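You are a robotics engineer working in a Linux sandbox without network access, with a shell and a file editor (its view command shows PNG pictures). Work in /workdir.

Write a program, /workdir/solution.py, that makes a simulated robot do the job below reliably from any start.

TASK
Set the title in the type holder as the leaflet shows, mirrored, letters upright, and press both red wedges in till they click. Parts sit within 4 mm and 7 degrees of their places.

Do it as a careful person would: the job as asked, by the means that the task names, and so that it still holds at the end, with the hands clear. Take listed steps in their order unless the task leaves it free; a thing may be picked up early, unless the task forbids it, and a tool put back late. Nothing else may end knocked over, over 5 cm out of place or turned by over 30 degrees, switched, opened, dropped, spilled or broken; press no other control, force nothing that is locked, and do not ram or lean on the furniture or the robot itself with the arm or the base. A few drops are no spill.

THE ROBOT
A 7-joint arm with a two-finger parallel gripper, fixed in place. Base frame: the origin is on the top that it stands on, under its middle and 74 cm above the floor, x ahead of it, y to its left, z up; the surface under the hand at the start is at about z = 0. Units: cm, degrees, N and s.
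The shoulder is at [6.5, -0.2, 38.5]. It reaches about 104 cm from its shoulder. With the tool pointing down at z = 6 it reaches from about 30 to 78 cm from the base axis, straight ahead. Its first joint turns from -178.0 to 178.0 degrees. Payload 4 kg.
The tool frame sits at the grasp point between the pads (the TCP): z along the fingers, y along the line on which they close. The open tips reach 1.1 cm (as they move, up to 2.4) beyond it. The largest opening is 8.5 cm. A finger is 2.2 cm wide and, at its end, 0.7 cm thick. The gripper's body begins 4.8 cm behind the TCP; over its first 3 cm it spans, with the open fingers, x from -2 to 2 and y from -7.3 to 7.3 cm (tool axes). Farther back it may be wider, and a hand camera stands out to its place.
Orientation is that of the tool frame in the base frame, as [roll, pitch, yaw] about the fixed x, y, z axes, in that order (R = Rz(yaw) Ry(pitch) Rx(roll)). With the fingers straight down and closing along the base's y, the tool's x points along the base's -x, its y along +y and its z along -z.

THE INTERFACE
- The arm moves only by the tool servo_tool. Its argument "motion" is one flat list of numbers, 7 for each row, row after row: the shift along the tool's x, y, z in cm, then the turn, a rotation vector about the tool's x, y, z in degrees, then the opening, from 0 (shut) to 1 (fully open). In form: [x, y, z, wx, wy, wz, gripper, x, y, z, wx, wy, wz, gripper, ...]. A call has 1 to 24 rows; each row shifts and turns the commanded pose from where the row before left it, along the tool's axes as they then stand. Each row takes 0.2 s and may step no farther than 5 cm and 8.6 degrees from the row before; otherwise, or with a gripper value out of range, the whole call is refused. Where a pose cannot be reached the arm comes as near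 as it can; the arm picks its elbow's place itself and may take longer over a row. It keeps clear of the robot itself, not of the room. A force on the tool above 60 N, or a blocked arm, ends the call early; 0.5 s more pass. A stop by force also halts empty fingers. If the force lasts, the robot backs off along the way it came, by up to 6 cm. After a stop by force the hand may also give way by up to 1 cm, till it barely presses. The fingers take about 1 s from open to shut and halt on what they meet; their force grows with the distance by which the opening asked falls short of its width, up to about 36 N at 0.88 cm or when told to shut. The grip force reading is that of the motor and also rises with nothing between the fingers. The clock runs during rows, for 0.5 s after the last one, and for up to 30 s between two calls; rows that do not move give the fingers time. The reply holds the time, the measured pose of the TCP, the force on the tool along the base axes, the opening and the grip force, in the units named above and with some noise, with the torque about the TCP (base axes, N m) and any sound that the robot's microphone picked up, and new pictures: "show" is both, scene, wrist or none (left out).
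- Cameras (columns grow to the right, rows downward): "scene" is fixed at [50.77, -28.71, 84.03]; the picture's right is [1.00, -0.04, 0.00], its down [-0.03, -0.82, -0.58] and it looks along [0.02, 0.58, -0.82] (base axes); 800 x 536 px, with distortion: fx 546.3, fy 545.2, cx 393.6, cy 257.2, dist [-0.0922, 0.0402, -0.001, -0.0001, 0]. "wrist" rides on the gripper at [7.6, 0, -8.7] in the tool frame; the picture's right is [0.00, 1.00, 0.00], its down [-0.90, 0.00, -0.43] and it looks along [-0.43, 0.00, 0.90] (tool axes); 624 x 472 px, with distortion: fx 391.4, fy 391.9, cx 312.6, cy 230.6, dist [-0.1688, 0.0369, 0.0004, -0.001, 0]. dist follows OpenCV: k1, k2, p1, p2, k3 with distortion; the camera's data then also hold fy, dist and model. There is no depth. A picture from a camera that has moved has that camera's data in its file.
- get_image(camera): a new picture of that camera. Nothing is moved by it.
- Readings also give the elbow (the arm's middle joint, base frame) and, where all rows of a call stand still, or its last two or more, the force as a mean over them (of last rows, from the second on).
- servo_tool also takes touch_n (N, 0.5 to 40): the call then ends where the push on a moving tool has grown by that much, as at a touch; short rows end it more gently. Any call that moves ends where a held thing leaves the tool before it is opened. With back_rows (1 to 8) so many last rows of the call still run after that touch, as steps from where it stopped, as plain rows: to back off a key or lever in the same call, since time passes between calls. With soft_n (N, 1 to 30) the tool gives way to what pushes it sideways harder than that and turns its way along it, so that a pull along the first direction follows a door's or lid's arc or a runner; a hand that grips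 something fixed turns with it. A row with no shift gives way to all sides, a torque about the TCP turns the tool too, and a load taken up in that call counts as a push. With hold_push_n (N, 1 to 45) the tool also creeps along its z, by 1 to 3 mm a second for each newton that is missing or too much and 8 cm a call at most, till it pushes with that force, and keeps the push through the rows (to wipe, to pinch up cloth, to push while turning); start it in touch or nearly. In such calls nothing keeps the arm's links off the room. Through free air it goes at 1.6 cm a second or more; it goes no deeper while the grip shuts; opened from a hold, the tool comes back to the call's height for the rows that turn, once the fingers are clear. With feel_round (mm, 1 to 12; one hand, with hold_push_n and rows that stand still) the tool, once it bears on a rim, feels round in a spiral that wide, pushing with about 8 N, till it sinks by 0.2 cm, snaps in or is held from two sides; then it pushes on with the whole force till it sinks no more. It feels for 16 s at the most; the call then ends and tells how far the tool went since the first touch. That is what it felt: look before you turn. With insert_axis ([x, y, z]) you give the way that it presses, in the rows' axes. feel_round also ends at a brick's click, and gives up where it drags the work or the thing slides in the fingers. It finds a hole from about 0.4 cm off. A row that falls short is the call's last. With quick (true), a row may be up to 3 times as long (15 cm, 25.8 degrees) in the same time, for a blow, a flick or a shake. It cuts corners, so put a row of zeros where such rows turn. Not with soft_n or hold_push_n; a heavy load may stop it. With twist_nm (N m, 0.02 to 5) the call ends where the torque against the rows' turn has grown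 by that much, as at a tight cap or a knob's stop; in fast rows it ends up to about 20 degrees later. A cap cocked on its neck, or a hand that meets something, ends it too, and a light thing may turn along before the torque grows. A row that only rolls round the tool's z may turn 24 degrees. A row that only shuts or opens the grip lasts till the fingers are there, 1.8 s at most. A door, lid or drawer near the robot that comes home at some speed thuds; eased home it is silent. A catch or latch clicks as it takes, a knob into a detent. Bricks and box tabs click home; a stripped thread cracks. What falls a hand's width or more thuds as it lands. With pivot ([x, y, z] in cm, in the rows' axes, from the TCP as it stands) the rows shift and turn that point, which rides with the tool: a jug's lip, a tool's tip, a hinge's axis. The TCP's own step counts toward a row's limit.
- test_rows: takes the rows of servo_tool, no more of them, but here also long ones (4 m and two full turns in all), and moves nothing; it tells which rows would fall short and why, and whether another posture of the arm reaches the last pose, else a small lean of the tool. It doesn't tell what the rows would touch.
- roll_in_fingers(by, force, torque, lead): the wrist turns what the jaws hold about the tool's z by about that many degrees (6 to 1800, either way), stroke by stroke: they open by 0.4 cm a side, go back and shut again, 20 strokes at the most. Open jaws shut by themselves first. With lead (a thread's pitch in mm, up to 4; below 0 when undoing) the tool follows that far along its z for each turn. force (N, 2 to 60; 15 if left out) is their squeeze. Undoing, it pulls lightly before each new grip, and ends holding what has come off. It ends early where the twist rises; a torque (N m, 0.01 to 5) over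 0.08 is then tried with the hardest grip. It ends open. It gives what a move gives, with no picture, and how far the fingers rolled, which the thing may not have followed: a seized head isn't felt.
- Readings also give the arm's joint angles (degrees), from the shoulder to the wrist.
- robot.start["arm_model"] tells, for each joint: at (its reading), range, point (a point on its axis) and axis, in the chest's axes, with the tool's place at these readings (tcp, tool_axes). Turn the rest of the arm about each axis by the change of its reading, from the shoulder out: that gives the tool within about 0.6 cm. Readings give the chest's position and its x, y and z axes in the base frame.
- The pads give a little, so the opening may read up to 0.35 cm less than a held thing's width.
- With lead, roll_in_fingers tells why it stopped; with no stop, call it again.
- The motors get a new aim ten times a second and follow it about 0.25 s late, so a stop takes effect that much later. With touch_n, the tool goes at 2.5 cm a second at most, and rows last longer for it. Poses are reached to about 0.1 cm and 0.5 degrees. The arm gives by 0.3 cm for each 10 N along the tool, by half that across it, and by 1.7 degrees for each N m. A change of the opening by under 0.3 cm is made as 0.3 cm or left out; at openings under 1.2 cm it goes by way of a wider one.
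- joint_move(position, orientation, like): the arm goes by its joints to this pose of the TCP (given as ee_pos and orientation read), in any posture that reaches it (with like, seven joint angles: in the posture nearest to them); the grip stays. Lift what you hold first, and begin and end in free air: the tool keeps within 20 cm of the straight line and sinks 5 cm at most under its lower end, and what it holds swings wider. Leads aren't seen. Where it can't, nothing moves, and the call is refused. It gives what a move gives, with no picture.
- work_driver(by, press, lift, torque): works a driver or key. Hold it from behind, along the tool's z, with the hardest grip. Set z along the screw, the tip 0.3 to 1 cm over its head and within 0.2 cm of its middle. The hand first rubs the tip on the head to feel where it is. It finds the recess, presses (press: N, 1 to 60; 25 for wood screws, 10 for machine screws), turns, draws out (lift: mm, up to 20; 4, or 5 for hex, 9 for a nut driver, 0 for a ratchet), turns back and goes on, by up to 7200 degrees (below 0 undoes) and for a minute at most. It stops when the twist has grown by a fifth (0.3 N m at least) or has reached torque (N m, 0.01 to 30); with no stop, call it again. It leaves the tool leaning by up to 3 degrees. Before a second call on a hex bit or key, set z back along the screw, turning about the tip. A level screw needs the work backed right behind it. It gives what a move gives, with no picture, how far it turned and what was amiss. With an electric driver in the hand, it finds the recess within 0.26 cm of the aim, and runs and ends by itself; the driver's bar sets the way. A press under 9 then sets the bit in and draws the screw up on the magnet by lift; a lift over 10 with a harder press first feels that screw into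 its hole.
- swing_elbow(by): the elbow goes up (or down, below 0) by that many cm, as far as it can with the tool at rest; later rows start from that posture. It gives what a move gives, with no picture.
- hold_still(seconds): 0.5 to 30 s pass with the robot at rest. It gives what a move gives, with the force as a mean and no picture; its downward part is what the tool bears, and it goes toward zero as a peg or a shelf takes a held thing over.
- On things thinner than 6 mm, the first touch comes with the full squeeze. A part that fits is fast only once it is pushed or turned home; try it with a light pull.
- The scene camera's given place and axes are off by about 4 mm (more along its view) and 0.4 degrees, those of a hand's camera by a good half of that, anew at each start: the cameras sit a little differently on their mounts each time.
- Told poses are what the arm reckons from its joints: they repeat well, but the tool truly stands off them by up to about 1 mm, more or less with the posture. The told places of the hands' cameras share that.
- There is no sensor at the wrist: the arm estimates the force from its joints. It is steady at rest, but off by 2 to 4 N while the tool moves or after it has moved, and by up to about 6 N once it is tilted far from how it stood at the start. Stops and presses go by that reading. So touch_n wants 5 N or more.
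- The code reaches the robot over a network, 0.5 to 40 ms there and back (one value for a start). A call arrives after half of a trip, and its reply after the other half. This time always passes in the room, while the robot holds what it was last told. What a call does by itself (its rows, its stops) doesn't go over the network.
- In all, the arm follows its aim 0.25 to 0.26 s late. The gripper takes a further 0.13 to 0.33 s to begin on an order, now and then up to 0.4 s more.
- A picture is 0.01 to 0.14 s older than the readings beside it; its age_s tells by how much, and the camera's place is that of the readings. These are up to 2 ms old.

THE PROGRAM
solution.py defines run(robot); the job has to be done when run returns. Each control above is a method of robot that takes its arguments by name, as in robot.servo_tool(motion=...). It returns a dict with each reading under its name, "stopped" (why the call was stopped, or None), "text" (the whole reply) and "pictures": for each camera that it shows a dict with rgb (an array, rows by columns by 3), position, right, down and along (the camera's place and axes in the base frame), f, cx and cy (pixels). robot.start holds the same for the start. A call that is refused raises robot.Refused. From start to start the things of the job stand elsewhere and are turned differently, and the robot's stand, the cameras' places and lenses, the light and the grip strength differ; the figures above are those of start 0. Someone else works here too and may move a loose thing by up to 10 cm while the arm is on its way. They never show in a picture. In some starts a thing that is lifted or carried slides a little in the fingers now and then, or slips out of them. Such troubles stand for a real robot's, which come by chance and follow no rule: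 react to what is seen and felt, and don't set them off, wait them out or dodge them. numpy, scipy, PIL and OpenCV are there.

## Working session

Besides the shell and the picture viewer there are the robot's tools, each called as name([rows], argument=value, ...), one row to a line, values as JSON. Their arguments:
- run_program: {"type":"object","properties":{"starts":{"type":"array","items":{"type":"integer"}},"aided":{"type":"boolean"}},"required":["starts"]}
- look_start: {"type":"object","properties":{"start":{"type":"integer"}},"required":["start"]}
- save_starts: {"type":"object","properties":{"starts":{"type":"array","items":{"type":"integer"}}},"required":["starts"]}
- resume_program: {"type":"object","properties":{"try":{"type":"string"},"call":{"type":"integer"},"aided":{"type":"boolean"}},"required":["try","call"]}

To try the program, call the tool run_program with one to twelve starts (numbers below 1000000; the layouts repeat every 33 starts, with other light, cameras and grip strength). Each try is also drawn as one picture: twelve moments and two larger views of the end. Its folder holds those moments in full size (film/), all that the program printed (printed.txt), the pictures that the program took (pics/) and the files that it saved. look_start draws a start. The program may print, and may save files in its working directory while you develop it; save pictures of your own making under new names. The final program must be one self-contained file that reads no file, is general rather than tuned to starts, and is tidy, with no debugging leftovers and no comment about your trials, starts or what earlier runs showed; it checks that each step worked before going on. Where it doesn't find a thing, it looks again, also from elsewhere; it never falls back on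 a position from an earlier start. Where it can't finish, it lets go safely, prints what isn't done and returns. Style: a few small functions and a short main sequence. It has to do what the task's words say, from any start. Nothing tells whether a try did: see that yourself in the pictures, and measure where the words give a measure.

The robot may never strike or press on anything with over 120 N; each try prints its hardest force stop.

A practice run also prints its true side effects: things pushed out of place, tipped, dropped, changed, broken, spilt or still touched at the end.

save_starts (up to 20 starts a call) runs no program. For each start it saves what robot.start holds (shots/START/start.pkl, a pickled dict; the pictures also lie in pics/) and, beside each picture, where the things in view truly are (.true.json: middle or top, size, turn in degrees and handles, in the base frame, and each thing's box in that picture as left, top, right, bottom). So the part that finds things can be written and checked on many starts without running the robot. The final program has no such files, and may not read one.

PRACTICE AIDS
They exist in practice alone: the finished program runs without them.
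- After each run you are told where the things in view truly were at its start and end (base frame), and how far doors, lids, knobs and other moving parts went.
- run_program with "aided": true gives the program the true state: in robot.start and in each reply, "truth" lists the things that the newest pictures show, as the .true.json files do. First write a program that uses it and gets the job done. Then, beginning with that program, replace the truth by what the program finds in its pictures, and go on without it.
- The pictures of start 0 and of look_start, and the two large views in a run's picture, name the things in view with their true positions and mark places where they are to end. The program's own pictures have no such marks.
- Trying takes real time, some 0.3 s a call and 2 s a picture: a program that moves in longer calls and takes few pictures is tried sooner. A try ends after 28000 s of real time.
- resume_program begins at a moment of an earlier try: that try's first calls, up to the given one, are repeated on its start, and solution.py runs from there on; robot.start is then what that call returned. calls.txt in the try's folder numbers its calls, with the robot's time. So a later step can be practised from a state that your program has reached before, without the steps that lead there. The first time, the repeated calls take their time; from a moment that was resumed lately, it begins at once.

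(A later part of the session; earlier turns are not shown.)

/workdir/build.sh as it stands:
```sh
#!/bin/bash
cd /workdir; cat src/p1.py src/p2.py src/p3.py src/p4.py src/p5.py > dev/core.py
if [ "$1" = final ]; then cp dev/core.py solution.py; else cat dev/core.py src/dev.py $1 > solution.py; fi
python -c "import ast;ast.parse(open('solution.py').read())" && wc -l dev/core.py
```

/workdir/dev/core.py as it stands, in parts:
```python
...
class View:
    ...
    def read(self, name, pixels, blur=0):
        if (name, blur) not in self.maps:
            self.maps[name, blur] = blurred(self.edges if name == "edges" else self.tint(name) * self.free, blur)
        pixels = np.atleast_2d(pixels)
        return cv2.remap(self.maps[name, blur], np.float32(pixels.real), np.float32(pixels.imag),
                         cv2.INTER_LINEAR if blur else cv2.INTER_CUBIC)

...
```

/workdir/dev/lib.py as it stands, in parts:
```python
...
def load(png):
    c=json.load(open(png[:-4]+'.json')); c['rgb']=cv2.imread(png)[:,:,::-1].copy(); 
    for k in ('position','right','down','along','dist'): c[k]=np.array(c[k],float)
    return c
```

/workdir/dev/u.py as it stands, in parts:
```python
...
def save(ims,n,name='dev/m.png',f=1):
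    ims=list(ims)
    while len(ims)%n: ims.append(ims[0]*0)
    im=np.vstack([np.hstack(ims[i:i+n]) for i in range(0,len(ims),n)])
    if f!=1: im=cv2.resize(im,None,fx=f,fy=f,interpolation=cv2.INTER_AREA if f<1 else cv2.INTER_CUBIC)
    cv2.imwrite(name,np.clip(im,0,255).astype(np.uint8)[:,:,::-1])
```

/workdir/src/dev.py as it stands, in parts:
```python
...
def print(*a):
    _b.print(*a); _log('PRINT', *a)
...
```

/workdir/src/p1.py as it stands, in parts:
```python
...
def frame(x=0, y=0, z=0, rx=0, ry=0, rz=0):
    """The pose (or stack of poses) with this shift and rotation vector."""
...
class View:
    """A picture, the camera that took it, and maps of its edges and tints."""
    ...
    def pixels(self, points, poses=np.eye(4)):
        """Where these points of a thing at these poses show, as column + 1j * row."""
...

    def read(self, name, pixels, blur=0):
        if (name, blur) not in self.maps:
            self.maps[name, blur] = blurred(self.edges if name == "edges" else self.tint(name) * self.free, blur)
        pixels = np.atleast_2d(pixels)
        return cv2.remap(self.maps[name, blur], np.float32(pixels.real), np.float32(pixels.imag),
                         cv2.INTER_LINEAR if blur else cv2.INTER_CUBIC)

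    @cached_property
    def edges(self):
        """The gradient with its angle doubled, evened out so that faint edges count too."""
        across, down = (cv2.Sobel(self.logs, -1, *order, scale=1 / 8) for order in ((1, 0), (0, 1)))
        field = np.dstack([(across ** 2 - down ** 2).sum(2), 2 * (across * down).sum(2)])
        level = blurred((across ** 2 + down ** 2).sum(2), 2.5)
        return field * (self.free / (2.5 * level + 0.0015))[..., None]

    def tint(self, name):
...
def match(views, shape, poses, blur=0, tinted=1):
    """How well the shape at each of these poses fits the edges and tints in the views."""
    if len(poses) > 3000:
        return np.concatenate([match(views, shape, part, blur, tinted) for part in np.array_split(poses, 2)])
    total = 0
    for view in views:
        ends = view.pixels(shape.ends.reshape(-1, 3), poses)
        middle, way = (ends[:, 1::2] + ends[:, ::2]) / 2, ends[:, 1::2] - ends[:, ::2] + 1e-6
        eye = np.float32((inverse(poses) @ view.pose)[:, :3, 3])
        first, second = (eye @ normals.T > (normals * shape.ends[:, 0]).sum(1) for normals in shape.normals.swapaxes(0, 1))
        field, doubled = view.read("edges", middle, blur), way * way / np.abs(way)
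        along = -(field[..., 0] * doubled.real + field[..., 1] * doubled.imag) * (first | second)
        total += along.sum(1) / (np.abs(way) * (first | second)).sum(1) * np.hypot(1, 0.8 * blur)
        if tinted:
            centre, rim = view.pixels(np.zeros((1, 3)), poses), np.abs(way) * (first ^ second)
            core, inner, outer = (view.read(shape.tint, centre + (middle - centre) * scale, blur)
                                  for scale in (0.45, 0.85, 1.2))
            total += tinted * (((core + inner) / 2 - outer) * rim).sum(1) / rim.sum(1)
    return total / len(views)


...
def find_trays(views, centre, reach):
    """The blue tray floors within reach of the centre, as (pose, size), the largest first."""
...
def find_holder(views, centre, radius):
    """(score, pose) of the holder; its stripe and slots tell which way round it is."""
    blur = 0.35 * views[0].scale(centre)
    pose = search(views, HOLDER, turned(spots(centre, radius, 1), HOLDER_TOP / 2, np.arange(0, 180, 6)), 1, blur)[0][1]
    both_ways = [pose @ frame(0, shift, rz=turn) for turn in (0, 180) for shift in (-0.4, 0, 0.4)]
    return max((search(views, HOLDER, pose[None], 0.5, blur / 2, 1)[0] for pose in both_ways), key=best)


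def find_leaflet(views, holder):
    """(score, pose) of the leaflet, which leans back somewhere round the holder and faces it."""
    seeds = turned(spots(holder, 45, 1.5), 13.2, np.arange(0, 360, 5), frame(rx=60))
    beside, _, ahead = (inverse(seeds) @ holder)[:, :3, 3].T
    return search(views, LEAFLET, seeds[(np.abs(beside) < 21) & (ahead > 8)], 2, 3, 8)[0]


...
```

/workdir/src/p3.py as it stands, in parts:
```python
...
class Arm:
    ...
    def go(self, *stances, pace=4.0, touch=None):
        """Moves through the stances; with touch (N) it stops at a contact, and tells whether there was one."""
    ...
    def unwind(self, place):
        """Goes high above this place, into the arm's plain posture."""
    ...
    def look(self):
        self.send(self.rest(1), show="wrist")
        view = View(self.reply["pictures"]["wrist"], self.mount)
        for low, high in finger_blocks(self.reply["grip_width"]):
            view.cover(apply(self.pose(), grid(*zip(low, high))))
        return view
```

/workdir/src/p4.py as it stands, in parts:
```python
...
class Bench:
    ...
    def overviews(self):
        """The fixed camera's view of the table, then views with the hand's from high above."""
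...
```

```bash
cd /workdir && cat src/p4.py src/p5.py src/dev.py
```

```text
# ---------------------------------------------------------------- the bench

class Bench:
    """What is known of the things on the table, and moving about among them."""

    def __init__(self, robot):
        self.arm = Arm(robot)
        self.holder, self.leaflet, self.trays, self.red_spots = None, None, [], []
        self.pieces = [Piece(name) for name in [*LINES[0][1], *LINES[1][1], *SPARES]]

    def ground(self):
        """The holder and the trays, as boxes."""
        rest = 8.5 - SLOT_END
        edges = [-6, *sorted(y + side * SLOT_HALF_WIDTH for y, _ in LINES for side in (-1, 1)), 6]
        boxes = [(self.holder @ frame(z=-HOLDER_TOP / 2), (17, 12, 2 * SLOT_FLOOR))]
        boxes += [(self.holder @ frame(y=(a + b) / 2), (17, b - a, HOLDER_TOP)) for a, b in zip(edges[::2], edges[1::2])]
        boxes += [(self.holder @ frame(x=side * (8.5 - rest / 2)), (rest, 12, HOLDER_TOP)) for side in (-1, 1)]
        for pose, (x, y) in self.trays:
            boxes.append((pose, (x, y, 2 * TRAY_FLOOR)))
            boxes += [(pose @ frame(x=side * (x + 0.7) / 2), (0.7, y + 1.4, 2 * TRAY_RIM)) for side in (-1, 1)]
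            boxes += [(pose @ frame(y=side * (y + 0.7) / 2), (x + 1.4, 0.7, 2 * TRAY_RIM)) for side in (-1, 1)]
        return boxes

    def support(self, places):
        """Height of what a piece would rest on at these places."""
        heights = np.zeros(len(places))
        for pose, size in self.ground():
            over = (np.abs(apply(inverse(pose), np.c_[places, heights])[:, :2]) < np.divide(size[:2], 2)).all(1)
            heights[over] = np.maximum(heights[over], pose[2, 3] + size[2] / 2)
        return heights

    def tall_things(self):
        """The leaflet with its prop, and the robot's stand, with room to spare."""
        return [(self.leaflet @ frame(z=-9), (45, 33, 21)), (frame(2.4, 5), (24, 38, 24))]

    def obstacles(self, piece):
        others = [(other.pose, other.size) for other in self.pieces if other is not piece and other.known]
        return self.ground() + self.tall_things() + others

    def others(self, piece):
        """Poses of the other pieces whose places are known."""
        return np.reshape([other.pose for other in self.pieces if other is not piece and other.known], (-1, 4, 4))

    def free_spots(self, piece=None):
        """Bare places on the table before the holder, in easy reach, the best first."""
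        front = frame(*self.holder[:2, 3], rz=bearing(self.leaflet[:, 0]))
        places = frame(*apply(front, grid(np.arange(-14, 15, 2), np.arange(-26, -13, 2), [0])).T)
        taken = np.concatenate([self.others(piece), [self.holder], [pose for pose, _ in self.trays]])
        room = apart(places[:, None], taken) - np.r_[np.zeros(len(self.others(piece))), 10, np.full(len(self.trays), 10)]
        cost = np.maximum(np.abs(apart(places, frame(*SHOULDER)) - 50) - 8, 0) - np.minimum(room.min(1), 12)
        return places[np.argsort(cost + 0.1 * apart(places, self.holder))]

    def travel(self, goal, piece=None):
        """Goes to a stance above the pieces, clear of tall things; a held piece goes over as little as it can."""
        arm, start = self.arm, self.arm.stance
        corners = np.array([start[:2], goal[:2], self.free_spots()[0, :2, 3]])
        shares = [(a, b, 5 - a - b) for a in range(6) for b in range(6 - a)]
        routes = [[goal]] + [[np.r_[via, z, start[3:]], np.r_[via, z, goal[3:]], goal]
                             for via in np.dot(shares, corners) / 5 for z in (min(start[2], goal[2]), HIGH)]
        routes.append([np.r_[start[:2], HIGH, start[3:]], np.r_[goal[:2], HIGH, goal[3:]], goal])
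        costs = []
        for route in routes:
            path = in_between([start, *route], 2)
            poses, cost = tool(path), 1 + strain(path)
            if piece:
                cost += 6 * (apart(poses[:, None], self.others(piece)) < 3.5).sum(1) + 2 * (self.support(path[:, :2]) > 1)
            room = clearance(apply(poses, hand_points(8.5)), self.tall_things()).min(1)
            costs.append(cost.sum() if room.min() >= min(0, room[0], room[-1]) else np.inf)
        for index in np.argsort(costs)[:6]:
            if np.isfinite(costs[index]) and arm.can_follow(routes[index]):
                return arm.go(*routes[index], pace=2.5 if piece else 4.5)
        raise Trouble("there is no way to that place")

    def look_round(self, centre, distance, count, leans=(-15, 0, 15, 30, 45)):
        """Views of a place from this many sides, with the grasp point at this distance from it."""
        ahead = bearing(centre[:3, 3] - SHOULDER)
        stances = grid(*centre[:2, 3, None], [2], ahead + np.arange(-135, 136, 15), leans)
        stances[:, :3] = apply(tool(stances), np.array([[-0.1 * distance, 0, -distance]]))[:, 0]
        stances[:, 2] = np.maximum(stances[:, 2], TRAVEL)
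        room = clearance(apply(tool(stances), hand_points(8.5)), self.tall_things()).min(1)
        stances = stances[(room > 0) & (strain(stances) < 1.2)]
        if not len(stances):
            raise Trouble("that place is out of sight")
        eyes = apply(tool(stances), np.array([[7.6, 0, -8.7]]))[:, 0]
        chosen = [np.argmin(stances[:, 3] + 9 * (stances[:, 4] - leans[0]))]
        while len(chosen) < count:
            novelty = np.linalg.norm(eyes[:, None] - eyes[chosen], axis=2).min(1)
            chosen.append(np.argmax(novelty - 4 * strain(stances) - 0.1 * np.abs(stances[:, 4] - leans[0])))
        stances = sorted(stances[np.unique(chosen)], key=itemgetter(3), reverse=bool(self.arm.stance[3] > ahead))
        self.arm.rise()
        self.arm.grip(8.5)
        views = []
        for stance in stances:
            self.travel(stance)
            views.append(self.arm.look())
        return views

    def find_upright(self, views, pieces, centre, radius):
        """Finds the types among these pieces that stand round the centre, by their faces."""
        found = []
        levels = np.unique(np.round(self.support(spots(centre, radius, 0.5)), 1))
        for piece in {piece.name: piece for piece in pieces if piece.name in FACES}.values():
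            seeds = np.concatenate([face_seeds(view, piece.name, frame(*centre[:2, 3], level + 1.4), radius)
                                    for view, level in product(views, levels)])
            seeds = seeds[np.abs(seeds[:, 2, 3] - 1.4 - self.support(seeds[:, :2, 3])) < 0.1]
            scores = likeness(views, piece.name, seeds)[0] if len(seeds) else np.zeros(1)
            while scores.max() > 0.5 and len(found) < 60:
                seed = seeds[scores.argmax()]
                scores[apart(seeds, seed) < 1] = 0
                found.append((*refit(views, piece, seed), piece.name))
        for score, pose, name in sorted(found, key=best, reverse=True):
            twins = [piece for piece in pieces if piece.name == name and not piece.known]
            if score > 0.9 and twins and (apart(self.others(None), pose) > 0.9).all():
                self.note(views, min(twins, key=lambda twin: 0 if twin.pose is None else apart(twin.pose, pose)), pose)

    def find_box(self, views, piece, centre, radius):
        """Finds a piece round the centre by its outline, however it lies."""
        places = spots(centre, radius, 0.4)
        points = np.c_[places, self.support(places) + 0.8]
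        points = points[clearance(points, [(other.pose, other.size + 0.6) for other in self.pieces if other.known]) > 0]
        tint = np.mean([view.read(piece.shape.tint, view.pixels(points)[:, None], 3)[:, 0] for view in views], 0)
        points = points[np.argsort(-tint)[:500]]
        seeds = np.concatenate([turned(points[:, :2], points[:, 2] - 0.8 + piece.height(stand) / 2, np.arange(0, 180, 15), stand)
                                for stand in STANDS[[0, 1, 3]]])
        blur = 0.15 * views[0].scale(centre)
        fits = search(views, piece.shape, seeds, 0.4, blur, 6)
        for _, pose in fits[:3] * (len(views) > 1):
            for spread, fine in ((0.3, blur), (0.08, 0.7)):
                pose = adjust(lambda poses: match(views, piece.shape, poses, fine), pose, spread * np.array([1, 1, 1, 60, 60, 60]), rounds=14, tries=200)
            fits.append((match(views, piece.shape, pose[None], 0.7)[0] - 0.08, pose))
        fits = [(score, pose) for score, pose in fits if (apart(self.others(piece), pose) > 0.9).all()]
        if fits and max(fits, key=best)[0] > 0.6:
            self.note(views, piece, max(fits, key=best)[1])

    def note(self, views, piece, pose):
        expected = frame(rz=bearing(self.leaflet[:, 0])) if piece.pose is None else piece.pose
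        piece.pose, piece.headed = way_round(views, piece, pose, expected)
        piece.known = True
        piece.trail.append(piece.pose)

    def confirm(self, views, piece, play=0.15):
        """Checks that a piece still lies where it is thought to, and measures it afresh."""
        score, pose = refit(views, piece, piece.pose, play)
        piece.known = score > (0.85 if piece.name in FACES and piece.upright() else 0.55)
        if piece.known:
            piece.pose = pose
        return piece.known

    def survey(self, centre, radius, wanted=()):
        """Looks round a place, checks the pieces that should be there and looks for the wanted ones."""
        views = self.look_round(centre, 1.3 * radius, 3)
        seen = find_trays(views, centre, 30)
        self.trays = [next((new for new in seen if apart(new[0], old[0]) < 9 and new[1].prod() > 0.95 * old[1].prod()), old)
                      for old in self.trays]
        if apart(centre, self.holder) < radius + 5:
            self.check_holder(views)
        near = [piece for piece in self.pieces if piece.known and apart(piece.pose, centre) < radius - 1]
        missing = [piece for piece in near if not self.confirm(views, piece)]
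        self.find_upright(views, [piece for piece in self.pieces if not piece.known], centre, radius)
        for piece in [*wanted, *missing]:
            if not piece.known:
                self.find_box(views, piece, centre, radius)

    def locate(self, piece):
        """Looks for a piece where it was last, then farther afield."""
        places = [(pose, radius) for pose in piece.trail[:-3:-1] for radius in (8, 14)]
        places += [(pose, 8) for pose in self.red_spots if piece.name == "wedge" and (apart(self.others(piece), pose) > 2.5).all()]
        places += [(pose, 15) for pose, _ in self.trays] + [(self.holder, 15), (self.free_spots()[0], 15)]
        for centre, radius in places:
            if piece.known:
                return
            with suppress(Trouble):
                self.survey(centre, radius, [piece])
        if not piece.known:
            raise Trouble(f"the {piece.name} is nowhere to be seen")

    def check_holder(self, views):
        """Measures the holder afresh and tells whether it was where it should be."""
        pose = self.holder
        for blur, spread in ((2, 0.1), (0, 0.03)):
            pose = adjust(lambda poses: match(views, HOLDER, poses, blur, 0), pose, spread * np.array([1, 1, 0, 0, 0, 6]), rounds=8)
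        if match(views, HOLDER, pose[None], 0.7, 0)[0] < 0.2:
            return False
        self.move_holder(pose)
        return True

    def move_holder(self, pose):
        for piece in self.pieces:
            if piece.known and apart(piece.pose, self.holder) < 7.5 and piece.pose[2, 3] > 2.5:
                piece.pose = pose @ inverse(self.holder) @ piece.pose
        self.holder = pose

    def overviews(self):
        """The fixed camera's view of the table, then views with the hand's from high above."""
        yield [View(self.arm.robot.get_image(camera="scene")["pictures"]["scene"])]
        views = []
        for ahead in (-40, -10, 20, 50):
            self.arm.unwind(frame(rz=ahead) @ frame(50))
            self.arm.go(self.arm.stance + [0, 0, 12, 0, 25])
            views.append(self.arm.look())
        yield views

    def get_bearings(self):
        """Finds the trays, the holder, the leaflet and anything red, and calibrates the hand's camera."""
        self.arm.unwind(frame(50, -35))
        for views in self.overviews():
            self.trays = find_trays(views, frame(40), 70)[:2]
            if len(self.trays) == 2:
                score, self.holder = find_holder(views, (self.trays[0][0] + self.trays[1][0]) / 2, 18)
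                sheet, self.leaflet = find_leaflet(views, self.holder)
                if score > 0.7 and sheet > 0.6:
                    break
        else:
            raise Trouble("the holder, the trays and the leaflet were not all found")
        places = spots(self.holder, 55, 0.5)
        red = np.max([view.read("red", view.pixels(np.c_[places, places[:, 0] * 0 + 1])[:, None], 2)[:, 0] for view in views], 0)
        while red.max() > 0.4 and len(self.red_spots) < 6:
            spot, near = frame(*places[red.argmax()]), np.hypot(*(places - places[red.argmax()]).T) < 3
            self.red_spots += [spot] * bool(red[near].mean() < 0.6)
            red[near] = 0
        self.red_spots.sort(key=lambda spot: apart(spot, self.holder))
        for _ in range(3):
            self.holder = find_holder(self.look_round(self.holder, 22, 1, (0, 15)), self.holder, 12)[1]
            views = self.look_round(self.holder, 9, 4, (0,)) + self.look_round(self.holder, 18, 2, (15,))
            score, mount, holder = calibrate(views, self.holder)
            if score > 0.4:
                self.arm.mount, self.holder = mount, holder
                return
        raise Trouble("the holder could not be measured")


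# ---------------------------------------------------------------- handling

def grasp_options(piece, goals, leans):
    """(cost, width, levelled piece, goal, tool pose) of grasps that can take the piece to one of the goals."""
    options = []
    for axis, side in product(range(3), (-1, 1)):
        across, level = side * piece.pose[:3, axis], piece.pose.copy()
        if abs(across[2]) > 0.72:
            continue
        level[:3, :3] = Rotation.align_vectors(across * [1, 1, 0], across)[0].as_matrix() @ level[:3, :3]
        for lean, (cost, goal) in product(leans, goals):
            start = tool([*level[:3, 3], bearing(across) + 90, lean])
            ends = np.array([stance_of(pose @ frame(z=-FINGERTIP)) for pose in (start, goal @ inverse(level) @ start)])
            if abs(goal[2, axis]) < 0.1 and -36 < ends[1, 4] < 63:
                cost += strain(ends).sum() + np.abs(ends[:, 4]).sum() / 50 + abs(ends[1, 3] - ends[0, 3]) / 400
                options.append((cost + 3 * abs(across[2]), axis, level, goal, start))
    return sorted((option for option in options if np.isfinite(option[0])), key=best)


def plan_grasp(bench, piece, goals, axes=(0, 1, 2)):
    """The grasp with the firmest hold and the most room, both where the piece lies and where it is to go."""
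    shifts = grid(np.arange(-2, 2.01, 0.1), [0], np.arange(-1.6, 1.61, 0.1) - FINGERTIP)
    pad = grid(np.arange(-1.05, 1.1, 0.15), [0], FINGERTIP - np.arange(0.05, 3.5, 0.15))
< truncated 35 characters >cles(piece), (-np.inf, None)
    for cost, axis, level, goal, start in grasp_options(piece, goals, (0, -10, 10, -20, 20, -30, 30, 40, 50, 60)):
        if 2.2 - cost < choice[0]:
            break
        if axis not in axes:
            continue
        inside = np.abs(apply(inverse(level) @ start, pad + shifts[:, None])) < piece.size / 2
        area = inside.all(2).sum(1) * 0.15 ** 2
        useful = shifts[area > 0.2]
        for extra in (1.4, 0.6):
            points, room = hand_points(piece.size[axis], piece.size[axis] + extra), 9
            for pose in (start, goal @ inverse(level) @ start):
                hand = apply(pose, points + [0, 0, -FINGERTIP])
                near = [box for box in obstacles if clearance(hand + [0, 0, 99], [(frame(z=99) @ box[0], box[1])]).min() < 3]
                close = points[clearance(hand, near) < max(3, clearance(hand, near).min() + 0.1)]
                room = np.minimum(room, clearance(apply(pose, close + useful[:, None]), near).min(1))
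            value = np.minimum(area[area > 0.2], 2.2) + 0.3 * np.minimum(room, 0.5) - 12 * np.maximum(0.18 - room, 0)
            value = np.where(room > 0.02, value - cost - 0.15 - 0.5 * (extra < 1) - 0.05 * np.abs(useful[:, 0]), -np.inf)
            if value.max() > choice[0]:
                grasp = start @ frame(*useful[value.argmax()])
                choice = value.max(), Grasp(inverse(grasp) @ level, inverse(piece.pose) @ grasp, piece.size[axis], extra, goal)
    return choice[1]


def raised(stance, height=TRAVEL):
    return np.r_[stance[:2], max(stance[2], height), stance[3:]]


def pick(bench, piece, grasp):
    """Has a last look at the piece, takes it and lifts it."""
    arm = bench.arm

    def stances():
        pose = piece.pose @ grasp.hand
        back = max(4, (TRAVEL - pose[2, 3]) / -pose[2, 2])
        return stance_of(pose @ frame(z=-back)), stance_of(pose)

    arm.grip(max(3.4, grasp.width + grasp.extra))
    bench.travel(stances()[0])
    if not bench.confirm([arm.look()], piece, 0.2):
        raise Trouble(f"the {piece.name} is no longer where it was")
    arm.grip(grasp.width + grasp.extra)
    above, around = stances()
    above[3] = around[3] = arm.stance[3] + wrap(around[3] - arm.stance[3])
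    arm.go(above)
    if arm.go(around, pace=0.5, touch=8) and arm.stance[2] > around[2] + 0.4:
        raise Trouble("the fingers met something")
    held = grasp.held.copy()
    held[[0, 2], 3] += (inverse(arm.pose()) @ tool(around))[[0, 2], 3]
    width = arm.grip(0)
    if abs(width - grasp.width) > 0.45:
        arm.grip(grasp.width + grasp.extra)
        raise Trouble(f"the fingers did not close on the {piece.name}")
    arm.held = held
    arm.rise()


def release(arm, piece, opening):
    piece.pose, arm.held = arm.pose() @ arm.held, None
    piece.trail.append(piece.pose)
    arm.grip(opening)
    arm.rise()


def put_down(bench, piece, goal):
    arm = bench.arm
    stance = stance_of(goal @ inverse(arm.held))
    bench.travel(raised(stance), piece)
    arm.go(stance + [0, 0, 1.2, 0, 0], pace=0.5, touch=7) or arm.go(stance, pace=0.25, touch=6)
    release(arm, piece, arm.reply["grip_width"] + 1.2)
    piece.known = False


def insert(bench, piece, place, gap):
    """Lowers the held piece into its slot, this gap short of its place, and slides it up to its neighbour."""
    arm = bench.arm

    def stance(x=0, y=0, z=0):
        aim = stance_of(bench.holder @ frame(x, y, z) @ place @ inverse(arm.held))
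        return aim

    bench.travel(raised(stance(-gap)), piece)
    twist = arm.stance[3]
    view = arm.look()
    if not bench.check_holder([view]):
        raise Trouble("the holder is no longer where it was")
    expected = arm.pose() @ arm.held
    expected = frame(*expected[:3, 3], rz=bearing(expected[:, 0]))
    score, seen = refit([view], piece, expected, 0.08)
    if apart(seen, expected) > 0.25:
        raise Trouble(f"the {piece.name} has slid in the fingers")

    def aim(x=0, y=0, z=0):
        result = stance(x, y, z)
        result[3] = twist + wrap(result[3] - twist)
        return result

    arm.go(raised(aim(-gap)))
    for x, y in ((0, 0), (0, 0.08), (0, -0.08), (-0.1, 0), (0.1, 0), (-0.1, 0.14), (-0.1, -0.14)):
        if not arm.go(aim(x - gap, y, 1.4), pace=0.5, touch=7):
            arm.go(aim(x - gap, y, 0.06), pace=0.2, touch=6)
        height = arm.stance[2] - aim()[2]
        if height < 0.55:
            break
        arm.go(arm.stance + [0, 0, 0.6, 0, 0])
    else:
        raise Trouble(f"the {piece.name} does not go into its slot")
    if gap:
        arm.go(aim(0, y, max(height, 0.08)), pace=0.15)
    release(arm, piece, 3.0)
    piece.pose = bench.holder @ place
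    view = arm.look()
    bench.check_holder([view])
    bench.confirm([view], piece)


def press(bench, wedge):
    """Presses a wedge down with the shut fingertips, harder and harder, and tells whether it clicked."""
    arm = bench.arm
    top = min((stance_of(wedge.pose @ frame(z=1.7 + FINGERTIP, rz=turn) @ frame(rx=180)) for turn in (0, 90, 180, 270)),
              key=lambda stance: abs(stance[3] - arm.stance[3]) / 200 + strain(stance))
    arm.grip(0)
    bench.travel(raised(top))
    resting = arm.reply["wrist_force"][2]
    arm.go(top - [0, 0, 0.5, 0, 0], pace=0.25, touch=6)
    clicked = arm.reply.get("heard") == "snap"
    for _ in range(20):
        if clicked or arm.reply["stopped"] and "as was asked" not in arm.reply["stopped"] or abs(arm.reply["wrist_force"][2] - resting) > 50:
            break
        arm.send(arm.rest(1) + [0, 0, 0.2, 0, 0, 0, 0])
        clicked = arm.reply.get("heard") == "snap"
    arm.go(raised(arm.stance, TRAVEL + 2), pace=2)
    arm.rise()
    return clicked


def let_go(bench, piece):
    """After trouble: sets down what is still held, and brings the hand up clear."""
    arm = bench.arm
    if arm.held is not None and arm.reply["grip_width"] < 0.4:
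        piece.pose, arm.held = arm.pose() @ arm.held, None
        piece.trail.append(piece.pose)
    arm.rise()
    if arm.held is not None:
        pose, spot = arm.pose() @ arm.held, bench.free_spots(piece)[0]
        pose[:3, 3] = *spot[:2, 3], piece.height(pose) / 2
        put_down(bench, piece, pose)


# ---------------------------------------------------------------- the job

def places_of(line):
    """(name, pose in the holder) of each piece of a line; the wedge takes the middle of what is left."""
    y, names = line
    edge, places = SLOT_END, []
    for name in names:
        width, _, height = Piece(name).size
        x = (edge - SLOT_END) / 2 if name == "wedge" else edge - 0.02 - width / 2
        places.append((name, frame(x, y, SLOT_FLOOR + (height - HOLDER_TOP) / 2)))
        edge = x - width / 2
    return places


PLACES = places_of(LINES[0]) + places_of(LINES[1])


def sits_at(bench, piece, place):
    if not piece.known or not piece.upright():
        return False
    off = inverse(bench.holder @ place) @ piece.pose
    lined_up = off[0, 0] if piece.name in FACES else abs(off[0, 0])
    return np.abs(off[:3, 3]).max() < 0.2 and lined_up > np.cos(np.radians(6))


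def piece_for(bench, name, place):
    """The piece that sits at this place, or else the handiest one of its kind that sits at no other."""
    def rank(piece):
        if any(sits_at(bench, piece, other) for kind, other in PLACES if kind == name):
            return -1 if sits_at(bench, piece, place) else np.inf
        return 0 if not piece.known else apart(piece.pose, bench.holder @ place) + 20 * (not piece.upright())
    return min((piece for piece in bench.pieces if piece.name == name), key=rank)


def staging(bench, piece, stands):
    """(cost, pose) of ways to set a piece down on a free spot, at best across the arm's reach."""
    spot = bench.free_spots(piece)[0]
    ahead = bearing(spot[:3, 3] - SHOULDER)
    return [(abs(abs(turn) - 90) / 90 * bool(stand), spot @ frame(z=piece.height(STANDS[stand]) / 2, rz=ahead + turn) @ STANDS[stand])
            for stand in stands for turn in range(-135, 181, 45)]


def advance(bench, piece, place):
    """One move towards its place: into the slot, or first onto a free spot and the right way up."""
    stand, flat = piece.stand()
    if piece.upright():
        turns = (0,) if piece.name in FACES else (0, 180)
        grasp = plan_grasp(bench, piece, [(0, bench.holder @ place @ frame(rz=turn)) for turn in turns], axes=(1,))
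        if grasp:
            place = inverse(bench.holder) @ grasp.goal
            pick(bench, piece, grasp)
            return insert(bench, piece, place, 0 if piece.name == "wedge" else 0.4)
    staged = flat and apart(piece.pose, bench.free_spots(piece)[0]) < 8
    for stands in ([0] * (piece.headed or staged), [1, 2, 3, 4] * (stand == 5), [stand]):
        grasp = stands and plan_grasp(bench, piece, staging(bench, piece, stands))
        if grasp:
            pick(bench, piece, grasp)
            return put_down(bench, piece, grasp.goal)
    raise Trouble(f"the {piece.name} cannot be grasped")


def set_line(bench, line):
    """Sets the pieces of a line one after another and presses its wedge; tells whether it clicked."""
    for _ in range(70):
        todo = [(name, place) for name, place in places_of(line) if not sits_at(bench, piece_for(bench, name, place), place)]
        name, place = (todo or places_of(line)[-1:])[0]
        piece = piece_for(bench, name, place)
        try:
            if not piece.known:
                bench.locate(piece)
            elif todo:
                advance(bench, piece, place)
            else:
                return press(bench, piece)
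        except Trouble as trouble:
            print(f"{name}: {trouble}")
            piece.known = False
            for _ in range(3):
                with suppress(Trouble):
                    let_go(bench, piece)
                    break
    return False


def run(robot):
    bench = Bench(robot)
    bench.get_bearings()
    for pose, _ in list(bench.trays):
        bench.survey(pose, 12, [piece for piece in bench.pieces if piece.name not in FACES])
    for line in LINES:
        print(set_line(bench, line))
    bench.arm.rise(25)


# ======== development wrapper (not part of the final program) ========
import pickle as _pk, time as _time, traceback as _tb, builtins as _b
np.set_printoptions(suppress=True, linewidth=200, precision=2)
_L = open('log.txt', 'w'); _S = dict(n=0, bench=None, truth={}, t0=_time.time())
def _log(*a):
    b = _S['bench']
    _b.print('[%4.0f v%d]' % (b.arm.reply['clock'] if b else 0, _S['n']), *a, file=_L, flush=True)
def print(*a):
    _b.print(*a); _log('PRINT', *a)
def _ps(p):
    if p is None: return 'None'
    return '(%.2f %.2f %.2f y%.0f up%s)' % (*p[:3, 3], bearing(p[:, 0]), np.round(p[2, :3], 2).tolist() if p[2, 2] < .999 else '')
_N = {'2': 'two', '0': 'zero', '6': 'six'}
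def _true(name, p):
    key = {'spacer': 'spacer block', 'wedge': 'locking wedge'}.get(name) or (' %s type' % _N.get(name, name.lower()))
    L = [t for t in _S['bench'].arm.reply.get('truth') or _S.get('last', []) if key in t['name']]
    if not L or p is None: return ''
    t = min(L, key=lambda t: np.linalg.norm(t['centre'] - p[:3, 3]))
    return 'TRUE d%s y%.0f t%d' % (np.array(t['centre']) - p[:3, 3], t['yaw'], t['tilt'])
def _wrap(owner, name, after):
    f = getattr(owner, name) if owner else globals()[name]
    def g(*a, **k):
        t0 = _time.time()
        try: r = f(*a, **k)
        except Trouble as e:
            _log(name, 'RAISED', str(e)[:70]); raise
        m = after(r, *a, **k)
        if m is not None: _log(name, m, '%.0fs' % (_time.time() - t0) if _time.time() - t0 > 3 else '')
        return r
    setattr(owner, name, g) if owner else globals().__setitem__(name, g)
def _look(v, arm):
    _S['n'] += 1; v.n = _S['n']; _S['last'] = arm.reply.get('truth') or []
    b = _S['bench']; pic = dict(v.picture); pic['rgb'] = cv2.imencode('.png', pic['rgb'])[1]
    _pk.dump(dict(pic=pic, mount=arm.mount, tool=arm.pose(), width=arm.reply['grip_width'], held=arm.held, truth=arm.reply.get('truth'),
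                  holder=b.holder, leaflet=b.leaflet, trays=b.trays, pieces=[(p.name, p.pose, p.known, p.headed) for p in b.pieces]), open('v%03d.pkl' % v.n, 'wb'))
_wrap(Arm, 'look', _look)
_wrap(Bench, '__init__', lambda r, b, robot: _S.update(bench=b))
_wrap(None, 'find_holder', lambda r, *a: '%.2f %s' % (r[0], _ps(r[1])))
_wrap(None, 'find_leaflet', lambda r, *a: '%.2f %s' % (r[0], _ps(r[1])))
_wrap(None, 'calibrate', lambda r, *a: '%.2f %s %s' % (r[0], r[1][:3, 3], _ps(r[2])))
_wrap(Bench, 'get_bearings', lambda r, b: 'red %s' % [np.round(s[:2, 3]).tolist() for s in b.red_spots])
_wrap(Bench, 'note', lambda r, b, v, p, pose: '%s %s headed=%s fit %.2f %s' % (p.name, _ps(p.pose), p.headed, match(v, p.shape, p.pose[None], .7)[0], _true(p.name, p.pose)))
_wrap(Bench, 'survey', lambda r, b, c, rad, w=(): '%s r%d lost: %s' % (c[:2, 3], rad, [p.name for p in b.pieces if not p.known]))
def _refit(r, views, piece, pose, play=.15):
    import sys
    who = sys._getframe(2).f_code.co_name
    if who == 'find_upright' or (len(views) > 1 and r[0] > .9 and apart(r[1], pose) < .15): return
    return '%s %s %.2f d%s %.1f %s' % (who, piece.name, r[0], (inverse(pose) @ r[1])[:2, 3], bearing((inverse(pose) @ r[1])[:, 0]), _true(piece.name, r[1]))
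_wrap(None, 'refit', _refit)
_wrap(Bench, 'move_holder', lambda r, b, pose: None)
_ch = Bench.check_holder
def _check(b, views):
    h = b.holder; r = _ch(b, views); d = inverse(h) @ b.holder
    _log('holder', r, '%.2f' % match(views, HOLDER, b.holder[None], .7, 0)[0], d[:2, 3], '%.2f' % bearing(d[:, 0])); return r
Bench.check_holder = _check
_wrap(None, 'plan_grasp', lambda r, b, p, *a, **k: '%s ' % p.name + ('None' if r is None else 'w%.1f+%.1f held%s %s -> %s' % (r.width, r.extra, r.held[:3, 3], stance_of(p.pose @ r.hand).round(), stance_of(r.goal @ inverse(r.held)).round())))
_wrap(None, 'pick', lambda r, b, p, g: '%s w%.2f J%s' % (p.name, b.arm.reply['grip_width'], np.round(b.arm.reply['joint angles']).astype(int)))
_wrap(None, 'put_down', lambda r, b, p, g: '%s %s' % (p.name, _ps(p.pose)))
_wrap(None, 'insert', lambda r, b, p, pl, gap: '%s known=%s off%s J%s' % (p.name, p.known, (inverse(b.holder @ pl) @ p.pose)[:3, 3], np.round(b.arm.reply['joint angles']).astype(int)))
_wrap(None, 'press', lambda r, *a: r)
_wrap(Arm, 'go', lambda r, arm, *s, **k: 'touch %.2f above F%s' % (arm.stance[2] - s[-1][2], arm.reply['wrist_force']) if r else None)
_wrap(Arm, 'can_follow', lambda r, arm, s: None if r else 'NO %s from %s J%s' % (np.round(s).tolist(), arm.stance.round(), arm.reply['joint angles']))
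_wrap(Arm, 'send', lambda r, arm, *a, **k: 'heard %s F%s' % (arm.reply['heard'], arm.reply['wrist_force']) if arm.reply.get('heard') else None)
_run = run
def run(robot):
    try: _run(robot)
    except Exception: _log(_tb.format_exc()); _b.print(_tb.format_exc()[-600:])
    _log('END real %.0fs' % (_time.time() - _S['t0']))
```

```bash
cd /workdir && ls runs/010_start1 runs/010_start1/pics; cat runs/010_start1/log.txt; cat runs/010_start1/printed.txt; cat runs/010_start1/calls.txt; cat dev/u.py
```

```text
runs/010_start1:
calls.txt
film
film.png
log.txt
pics
printed.txt
solution.py
v001.pkl
v002.pkl
v003.pkl
v004.pkl

runs/010_start1/pics:
000_scene.json
000_scene.png
000_wrist.json
000_wrist.png
004_scene.json
004_scene.png
008_wrist.json
008_wrist.png
013_wrist.json
013_wrist.png
018_wrist.json
018_wrist.png
023_wrist.json
023_wrist.png
[  30 v4] find_holder 0.86 (51.93 11.16 1.20 y-59 up) 4s
[  30 v4] find_leaflet 0.30 (31.48 31.11 13.20 y50 up[0.0, 0.87, 0.5]) 3s
[  30 v4] get_bearings RAISED the holder, the trays and the leaflet were not all found
[  30 v4] Traceback (most recent call last):
  File "solution.py", line 1125, in run
    try: _run(robot)
         ~~~~^^^^^^^
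  File "solution.py", line 1052, in run
    bench.get_bearings()
    ~~~~~~~~~~~~~~~~~~^^
  File "solution.py", line 1083, in g
    try: r = f(*a, **k)
             ~^^^^^^^^^
  File "solution.py", line 776, in get_bearings
    raise Trouble("the holder, the trays and the leaflet were not all found")
<run_path>.Trouble: the holder, the trays and the leaflet were not all found

[  30 v4] END real 55s
Traceback (most recent call last):
  File "solution.py", line 1125, in run
    try: _run(robot)
         ~~~~^^^^^^^
  File "solution.py", line 1052, in run
    bench.get_bearings()
    ~~~~~~~~~~~~~~~~~~^^
  File "solution.py", line 1083, in g
    try: r = f(*a, **k)
             ~^^^^^^^^^
  File "solution.py", line 776, in get_bearings
    raise Trouble("the holder, the trays and the leaflet were not all found")
<run_path>.Trouble: the holder, the trays and the leaflet were not all found

1 1.4 s servo_tool
2 9.0 s joint_move
3 9.0 s get_image
4 10.0 s servo_tool
5 11.2 s joint_move
6 12.7 s servo_tool
7 13.4 s servo_tool
8 14.4 s servo_tool
9 16.6 s joint_move
10 18.1 s servo_tool
11 18.8 s servo_tool
12 19.8 s servo_tool
13 22.0 s joint_move
14 23.5 s servo_tool
15 24.2 s servo_tool
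16 25.2 s servo_tool
17 27.5 s joint_move
18 29.0 s servo_tool
19 29.8 s servo_tool
import sys,time,pickle,json,glob
np.set_printoptions(suppress=True,linewidth=200,precision=2)
FIX0=frame(0.335,-0.002,-0.263,0.143,-0.467,0.096)
def draw(im,v,shape,pose,col):
    e=v.pixels(shape.ends.reshape(-1,3),pose).reshape(-1,2)
    eye=(inverse(pose)@v.pose)[:3,3]
    vis=((eye-shape.ends[:,:1])*shape.normals).sum(2).max(1)>0
    for a,b in e[vis]: cv2.line(im,(int(a.real*8),int(a.imag*8)),(int(b.real*8),int(b.imag*8)),col,1,cv2.LINE_AA,3)
def ortho(v,pose,w,h,s):
    x,y=np.meshgrid((np.arange(int(w*s))+.5)/s-w/2,h/2-(np.arange(int(h*s))+.5)/s)
    p=v.pixels(np.stack([x,y,0*x],-1).reshape(-1,3),pose).reshape(x.shape)
    return cv2.remap(v.picture['rgb'],np.float32(p.real),np.float32(p.imag),cv2.INTER_CUBIC)
def ldpng(png):
    c=json.load(open(png[:-4]+'.json')); c['rgb']=cv2.imread(png)[:,:,::-1].copy(); return c
def ld(run,n): return pickle.load(open(f'runs/{run}/{n}.pkl','rb'))
def save(ims,n,name='dev/m.png',f=1):
    ims=list(ims)
    while len(ims)%n: ims.append(ims[0]*0)
    im=np.vstack([np.hstack(ims[i:i+n]) for i in range(0,len(ims),n)])
    if f!=1: im=cv2.resize(im,None,fx=f,fy=f,interpolation=cv2.INTER_AREA if f<1 else cv2.INTER_CUBIC)
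    cv2.imwrite(name,np.clip(im,0,255).astype(np.uint8)[:,:,::-1])
```

View /workdir/runs/010_start1/pics/004_scene.png

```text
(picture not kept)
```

```bash
cd /workdir && cat > dev/t1.py <<'E'
exec(open('dev/core.py').read()); exec(open('dev/u.py').read())
ims=[cv2.imread(f'runs/010_start1/pics/{n}.png')[:,:,::-1] for n in ('008_wrist','013_wrist','018_wrist','023_wrist')]
save(ims,2)
E
python dev/t1.py; cat dev/s2.py; cat runs/010_start1/pics/004_scene.json; cat runs/010_start1/pics/000_scene.json
```

```text
exec(open('src/p1.py').read());exec(open('dev/u.py').read())
np.set_printoptions(precision=1)
ims=[]
for k in range(int(sys.argv[1]),int(sys.argv[2])):
    s=pickle.load(open(f'shots/{k}/start.pkl','rb'));v=View(s['pictures']['scene'])
    H=json.load(open(f'shots/{k}/pics/000_scene.true.json'))['things'][0]
    t0=time.time();T=find_trays([v],[40,0],70);t1=time.time()
    mid=np.mean([t[0][:3,3] for t in T],0)
    l=find_leaflet([v],np.array(H['centre']));t3=time.time()
    ax=frame(*mid,rz=bearing(l[1][:,0]));I=inverse(ax)
    print(k,*[t[1] for t in T],'l %.2f'%l[0],(I@l[1])[:2,3],'%.0f'%wrap(bearing(T[0][0][:,3]-T[-1][0][:,3])-bearing(l[1][:,0])),'%.1f'%(t3-t1))
{"position": [40.84, -44.4, 76.68], "right": [0.9742, -0.2258, 0.0], "down": [-0.1683, -0.7259, -0.6669], "along": [0.1506, 0.6497, -0.7451], "f": 576.4, "cx": 393.6, "cy": 257.2, "fy": 575.2, "dist": [-0.0922, 0.0402, -0.001, -0.0001, 0], "model": "radial", "age_s": 0.045}{"position": [40.84, -44.4, 76.68], "right": [0.9742, -0.2258, 0.0], "down": [-0.1683, -0.7259, -0.6669], "along": [0.1506, 0.6497, -0.7451], "f": 576.4, "cx": 393.6, "cy": 257.2, "fy": 575.2, "dist": [-0.0922, 0.0402, -0.001, -0.0001, 0], "model": "radial", "age_s": 0.047}
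```

View /workdir/dev/m.png

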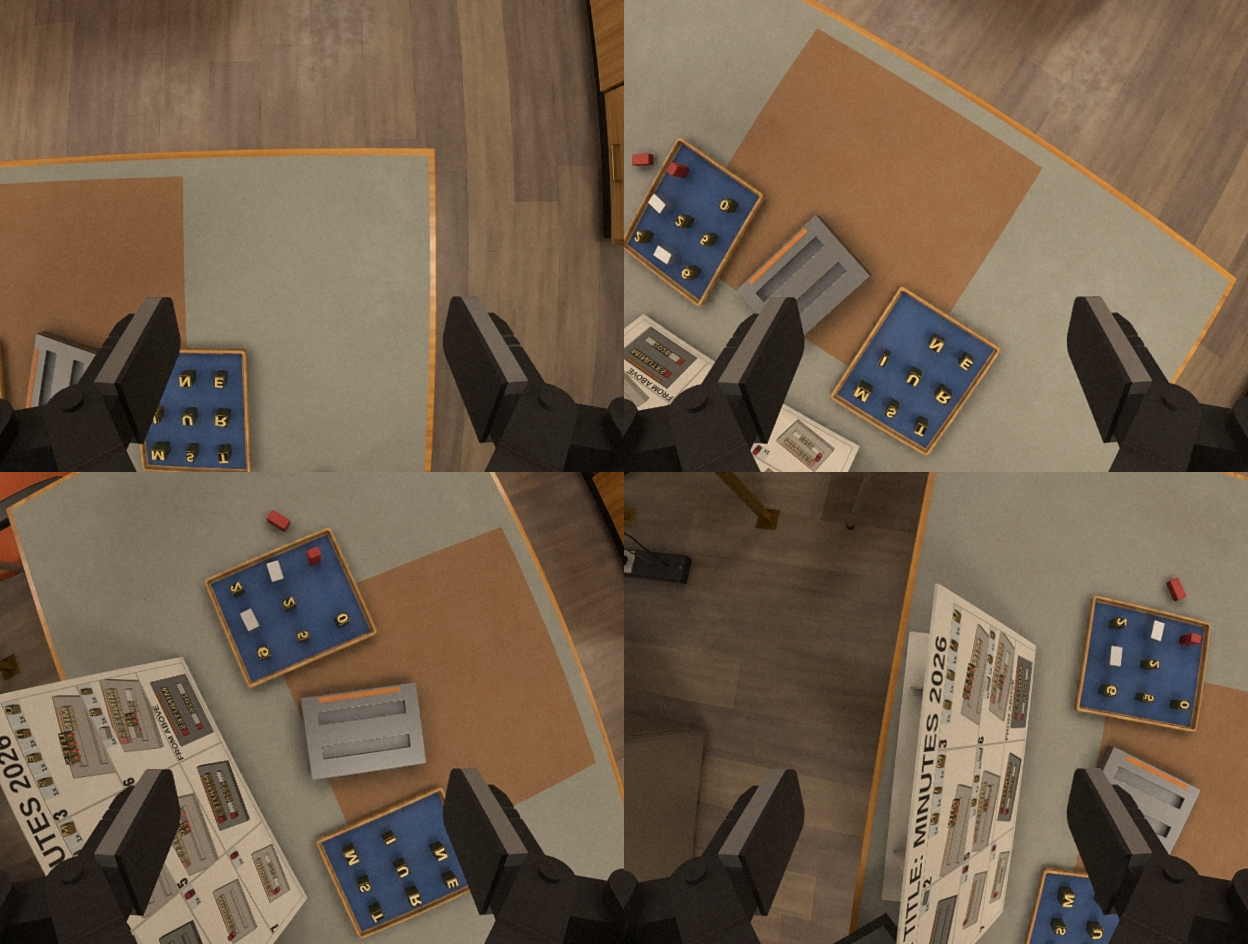

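```bash
cd /workdir && python - <<'E'
import re
p='src/p1.py'; s=open(p).read()
s=s.replace("""    total = 0
    for view in views:
        ends = view.pixels(shape.ends""","""    total = in_sight = 0
    for view in views:
        ends = view.pixels(shape.ends""")
s=s.replace("""        if tinted:
            centre, rim""","""        in_sight += view.read("free", middle[:, ::4]).mean(1)
        if tinted:
            centre, rim""")
s=s.replace("    return total / len(views)\n","    return total / np.maximum(in_sight, (1 + len(views)) / 3)\n")
open(p,'w').write(s)
p='src/p4.py'; s=open(p).read()
a=s.index("    def overviews"); b=s.index("    def get_bearings")
s=s[:a]+'''    def overviews(self):
        """The fixed camera's view, again with the arm elsewhere, then the hand camera's from high above."""
        arm, views = self.arm, []
        yield [View(arm.robot.start["pictures"]["scene"])]
        for ahead in (65, 35, 5, -25):
            arm.unwind(frame(rz=ahead) @ frame(50))
            arm.go(arm.stance + [0, 0, 12, 0, 25])
            views.append(arm.look())
            yield [View(arm.robot.get_image(camera="scene")["pictures"]["scene"])]
        yield views

'''+s[b:]
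s=s.replace("        self.arm.unwind(frame(50, -35))\n","")
s=s.replace("""        for _ in range(3):
            self.holder = find_holder(""","""        self.arm.unwind(self.holder)
        for _ in range(3):
            self.holder = find_holder(""")
open(p,'w').write(s)
E
./build.sh
```

```text
1059 dev/core.py
```

run_program(starts=[1], aided=true)

```text
start 1: the program ran to its end; ended at 0 s after 0 calls; force stops 0; side effects: none; picture: runs/011_start1/film.png
truly, at the start (base frame, cm): type holder middle [52.2, 11.2, 1.2], turned -59.0 degrees; letter m type middle [34.3, 5.7, 1.9], turned 48.0 degrees; letter i type middle [38.8, 1.4, 1.9], turned 51.0 degrees; letter n type middle [39.6, -6.7, 1.9], turned 48.0 degrees; letter u type middle [35.1, -2.4, 1.9], turned 49.0 degrees; letter t type middle [27.1, -1.8, 1.9], turned 51.0 degrees; letter e type middle [36.0, -10.4, 1.9], turned 42.0 degrees; letter s type middle [30.7, 1.9, 1.9], turned 42.0 degrees; spacer block middle [60.6, 32.8, 1.8], turned 49.0 degrees; figure two type middle [64.3, 36.5, 1.9], turned 51.0 degrees; figure zero type middle [65.9, 20.4, 1.9], turned 49.0 degrees; figure two type middle [65.1, 28.5, 1.9], turned 48.0 degrees; figure six type middle [57.0, 29.1, 1.9], turned 40.0 degrees; spacer block middle [68.7, 32.2, 1.8], turned 40.0 degrees; locking wedge middle [77.0, 35.4, 0.7], turned 80.0 degrees; locking wedge middle [73.2, 27.9, 2.2], turned 46.0 degrees
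truly, at the end (base frame, cm): type holder middle [52.2, 11.2, 1.2], turned -59.0 degrees; letter m type middle [34.3, 5.7, 1.9], turned 48.0 degrees; letter i type middle [38.8, 1.4, 1.9], turned 51.0 degrees; letter n type middle [39.6, -6.7, 1.9], turned 48.0 degrees; letter u type middle [35.1, -2.4, 1.9], turned 49.0 degrees; letter t type middle [27.1, -1.8, 1.9], turned 51.0 degrees; letter e type middle [36.0, -10.4, 1.9], turned 42.0 degrees; letter s type middle [30.7, 1.9, 1.9], turned 42.0 degrees; spacer block middle [60.6, 32.8, 1.8], turned 49.0 degrees; figure two type middle [64.3, 36.5, 1.9], turned 51.0 degrees; figure zero type middle [65.9, 20.4, 1.9], turned 49.0 degrees; figure two type middle [65.1, 28.5, 1.9], turned 48.0 degrees; figure six type middle [57.0, 29.1, 1.9], turned 40.0 degrees; spacer block middle [68.7, 32.2, 1.8], turned 40.0 degrees; locking wedge middle [77.0, 35.4, 0.7], turned 80.0 degrees; locking wedge middle [73.2, 27.9, 2.2], turned 46.0 degrees
^^^^^^^^^^^^^^^^^^^
  File "solution.py", line 191, in read
    return cv2.remap(self.maps[name, blur], np.float32(pixels.real), np.float32(pixels.imag),
           ~~~~~~~~~^^^^^^^^^^^^^^^^^^^^^^^^^^^^^^^^^^^^^^^^^^^^^^^^^^^^^^^^^^^^^^^^^^^^^^^^^
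                     cv2.INTER_LINEAR if blur else cv2.INTER_CUBIC)
                     ^^^^^^^^^^^^^^^^^^^^^^^^^^^^^^^^^^^^^^^^^^^^^^
cv2.error: OpenCV(4.12.0) /io/opencv/modules/imgproc/src/imgwarp.cpp:1713: error: (-215:Assertion failed) dst.cols < SHRT_MAX && dst.rows < SHRT_MAX && src.cols < SHRT_MAX && src.rows < SHRT_MAX in function 'remap'
```

```bash
cd /workdir && python - <<'E'
p='src/p1.py'; s=open(p).read()
a=s.index("        pixels = np.atleast_2d(pixels)"); b=s.index("    @cached_property")
s=s[:a]+'''        image, block = self.maps[name, blur], np.resize(np.complex64(pixels), (pixels.size // 128 + 1, 128))
        values = cv2.remap(image, block[..., None].view(np.float32), None, cv2.INTER_LINEAR if blur else cv2.INTER_CUBIC)
        return values.reshape(block.size, -1)[:pixels.size].reshape(pixels.shape + image.shape[2:])

'''+s[b:]
open(p,'w').write(s)
p='src/p4.py'; s=open(p).read()
s=s.replace("view.pixels(points)[:, None], 3)[:, 0]","view.pixels(points), 3)")
s=s.replace("view.pixels(np.c_[places, places[:, 0] * 0 + 1])[:, None], 2)[:, 0]","view.pixels(np.c_[places, np.ones(len(places))]), 2)")
open(p,'w').write(s)
E
./build.sh; cat > dev/t1.py <<'E'
exec(open('dev/core.py').read()); exec(open('dev/u.py').read())
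s=pickle.load(open(f'shots/1/start.pkl','rb'));v=View(s['pictures']['scene'])
t=time.time();T=find_trays([v],frame(40),70);print(len(T));h=find_holder([v],(T[0][0]+T[1][0])/2,18);print(h,find_leaflet([v],h[1]),time.time()-t)
E
python dev/t1.py
```

```text
1059 dev/core.py
2
(np.float64(1.3080917240231664), array([[ 0.51,  0.86,  0.  , 52.18],
       [-0.86,  0.51,  0.  , 10.39],
       [ 0.  ,  0.  ,  1.  ,  1.2 ],
       [ 0.  ,  0.  ,  0.  ,  1.  ]])) (np.float64(1.1392358181652034), array([[ 0.66, -0.38,  0.65, 32.65],
       [ 0.76,  0.33, -0.57, 29.2 ],
       [-0.  ,  0.87,  0.5 , 13.2 ],
       [ 0.  ,  0.  ,  0.  ,  1.  ]])) 2.1844775676727295
```

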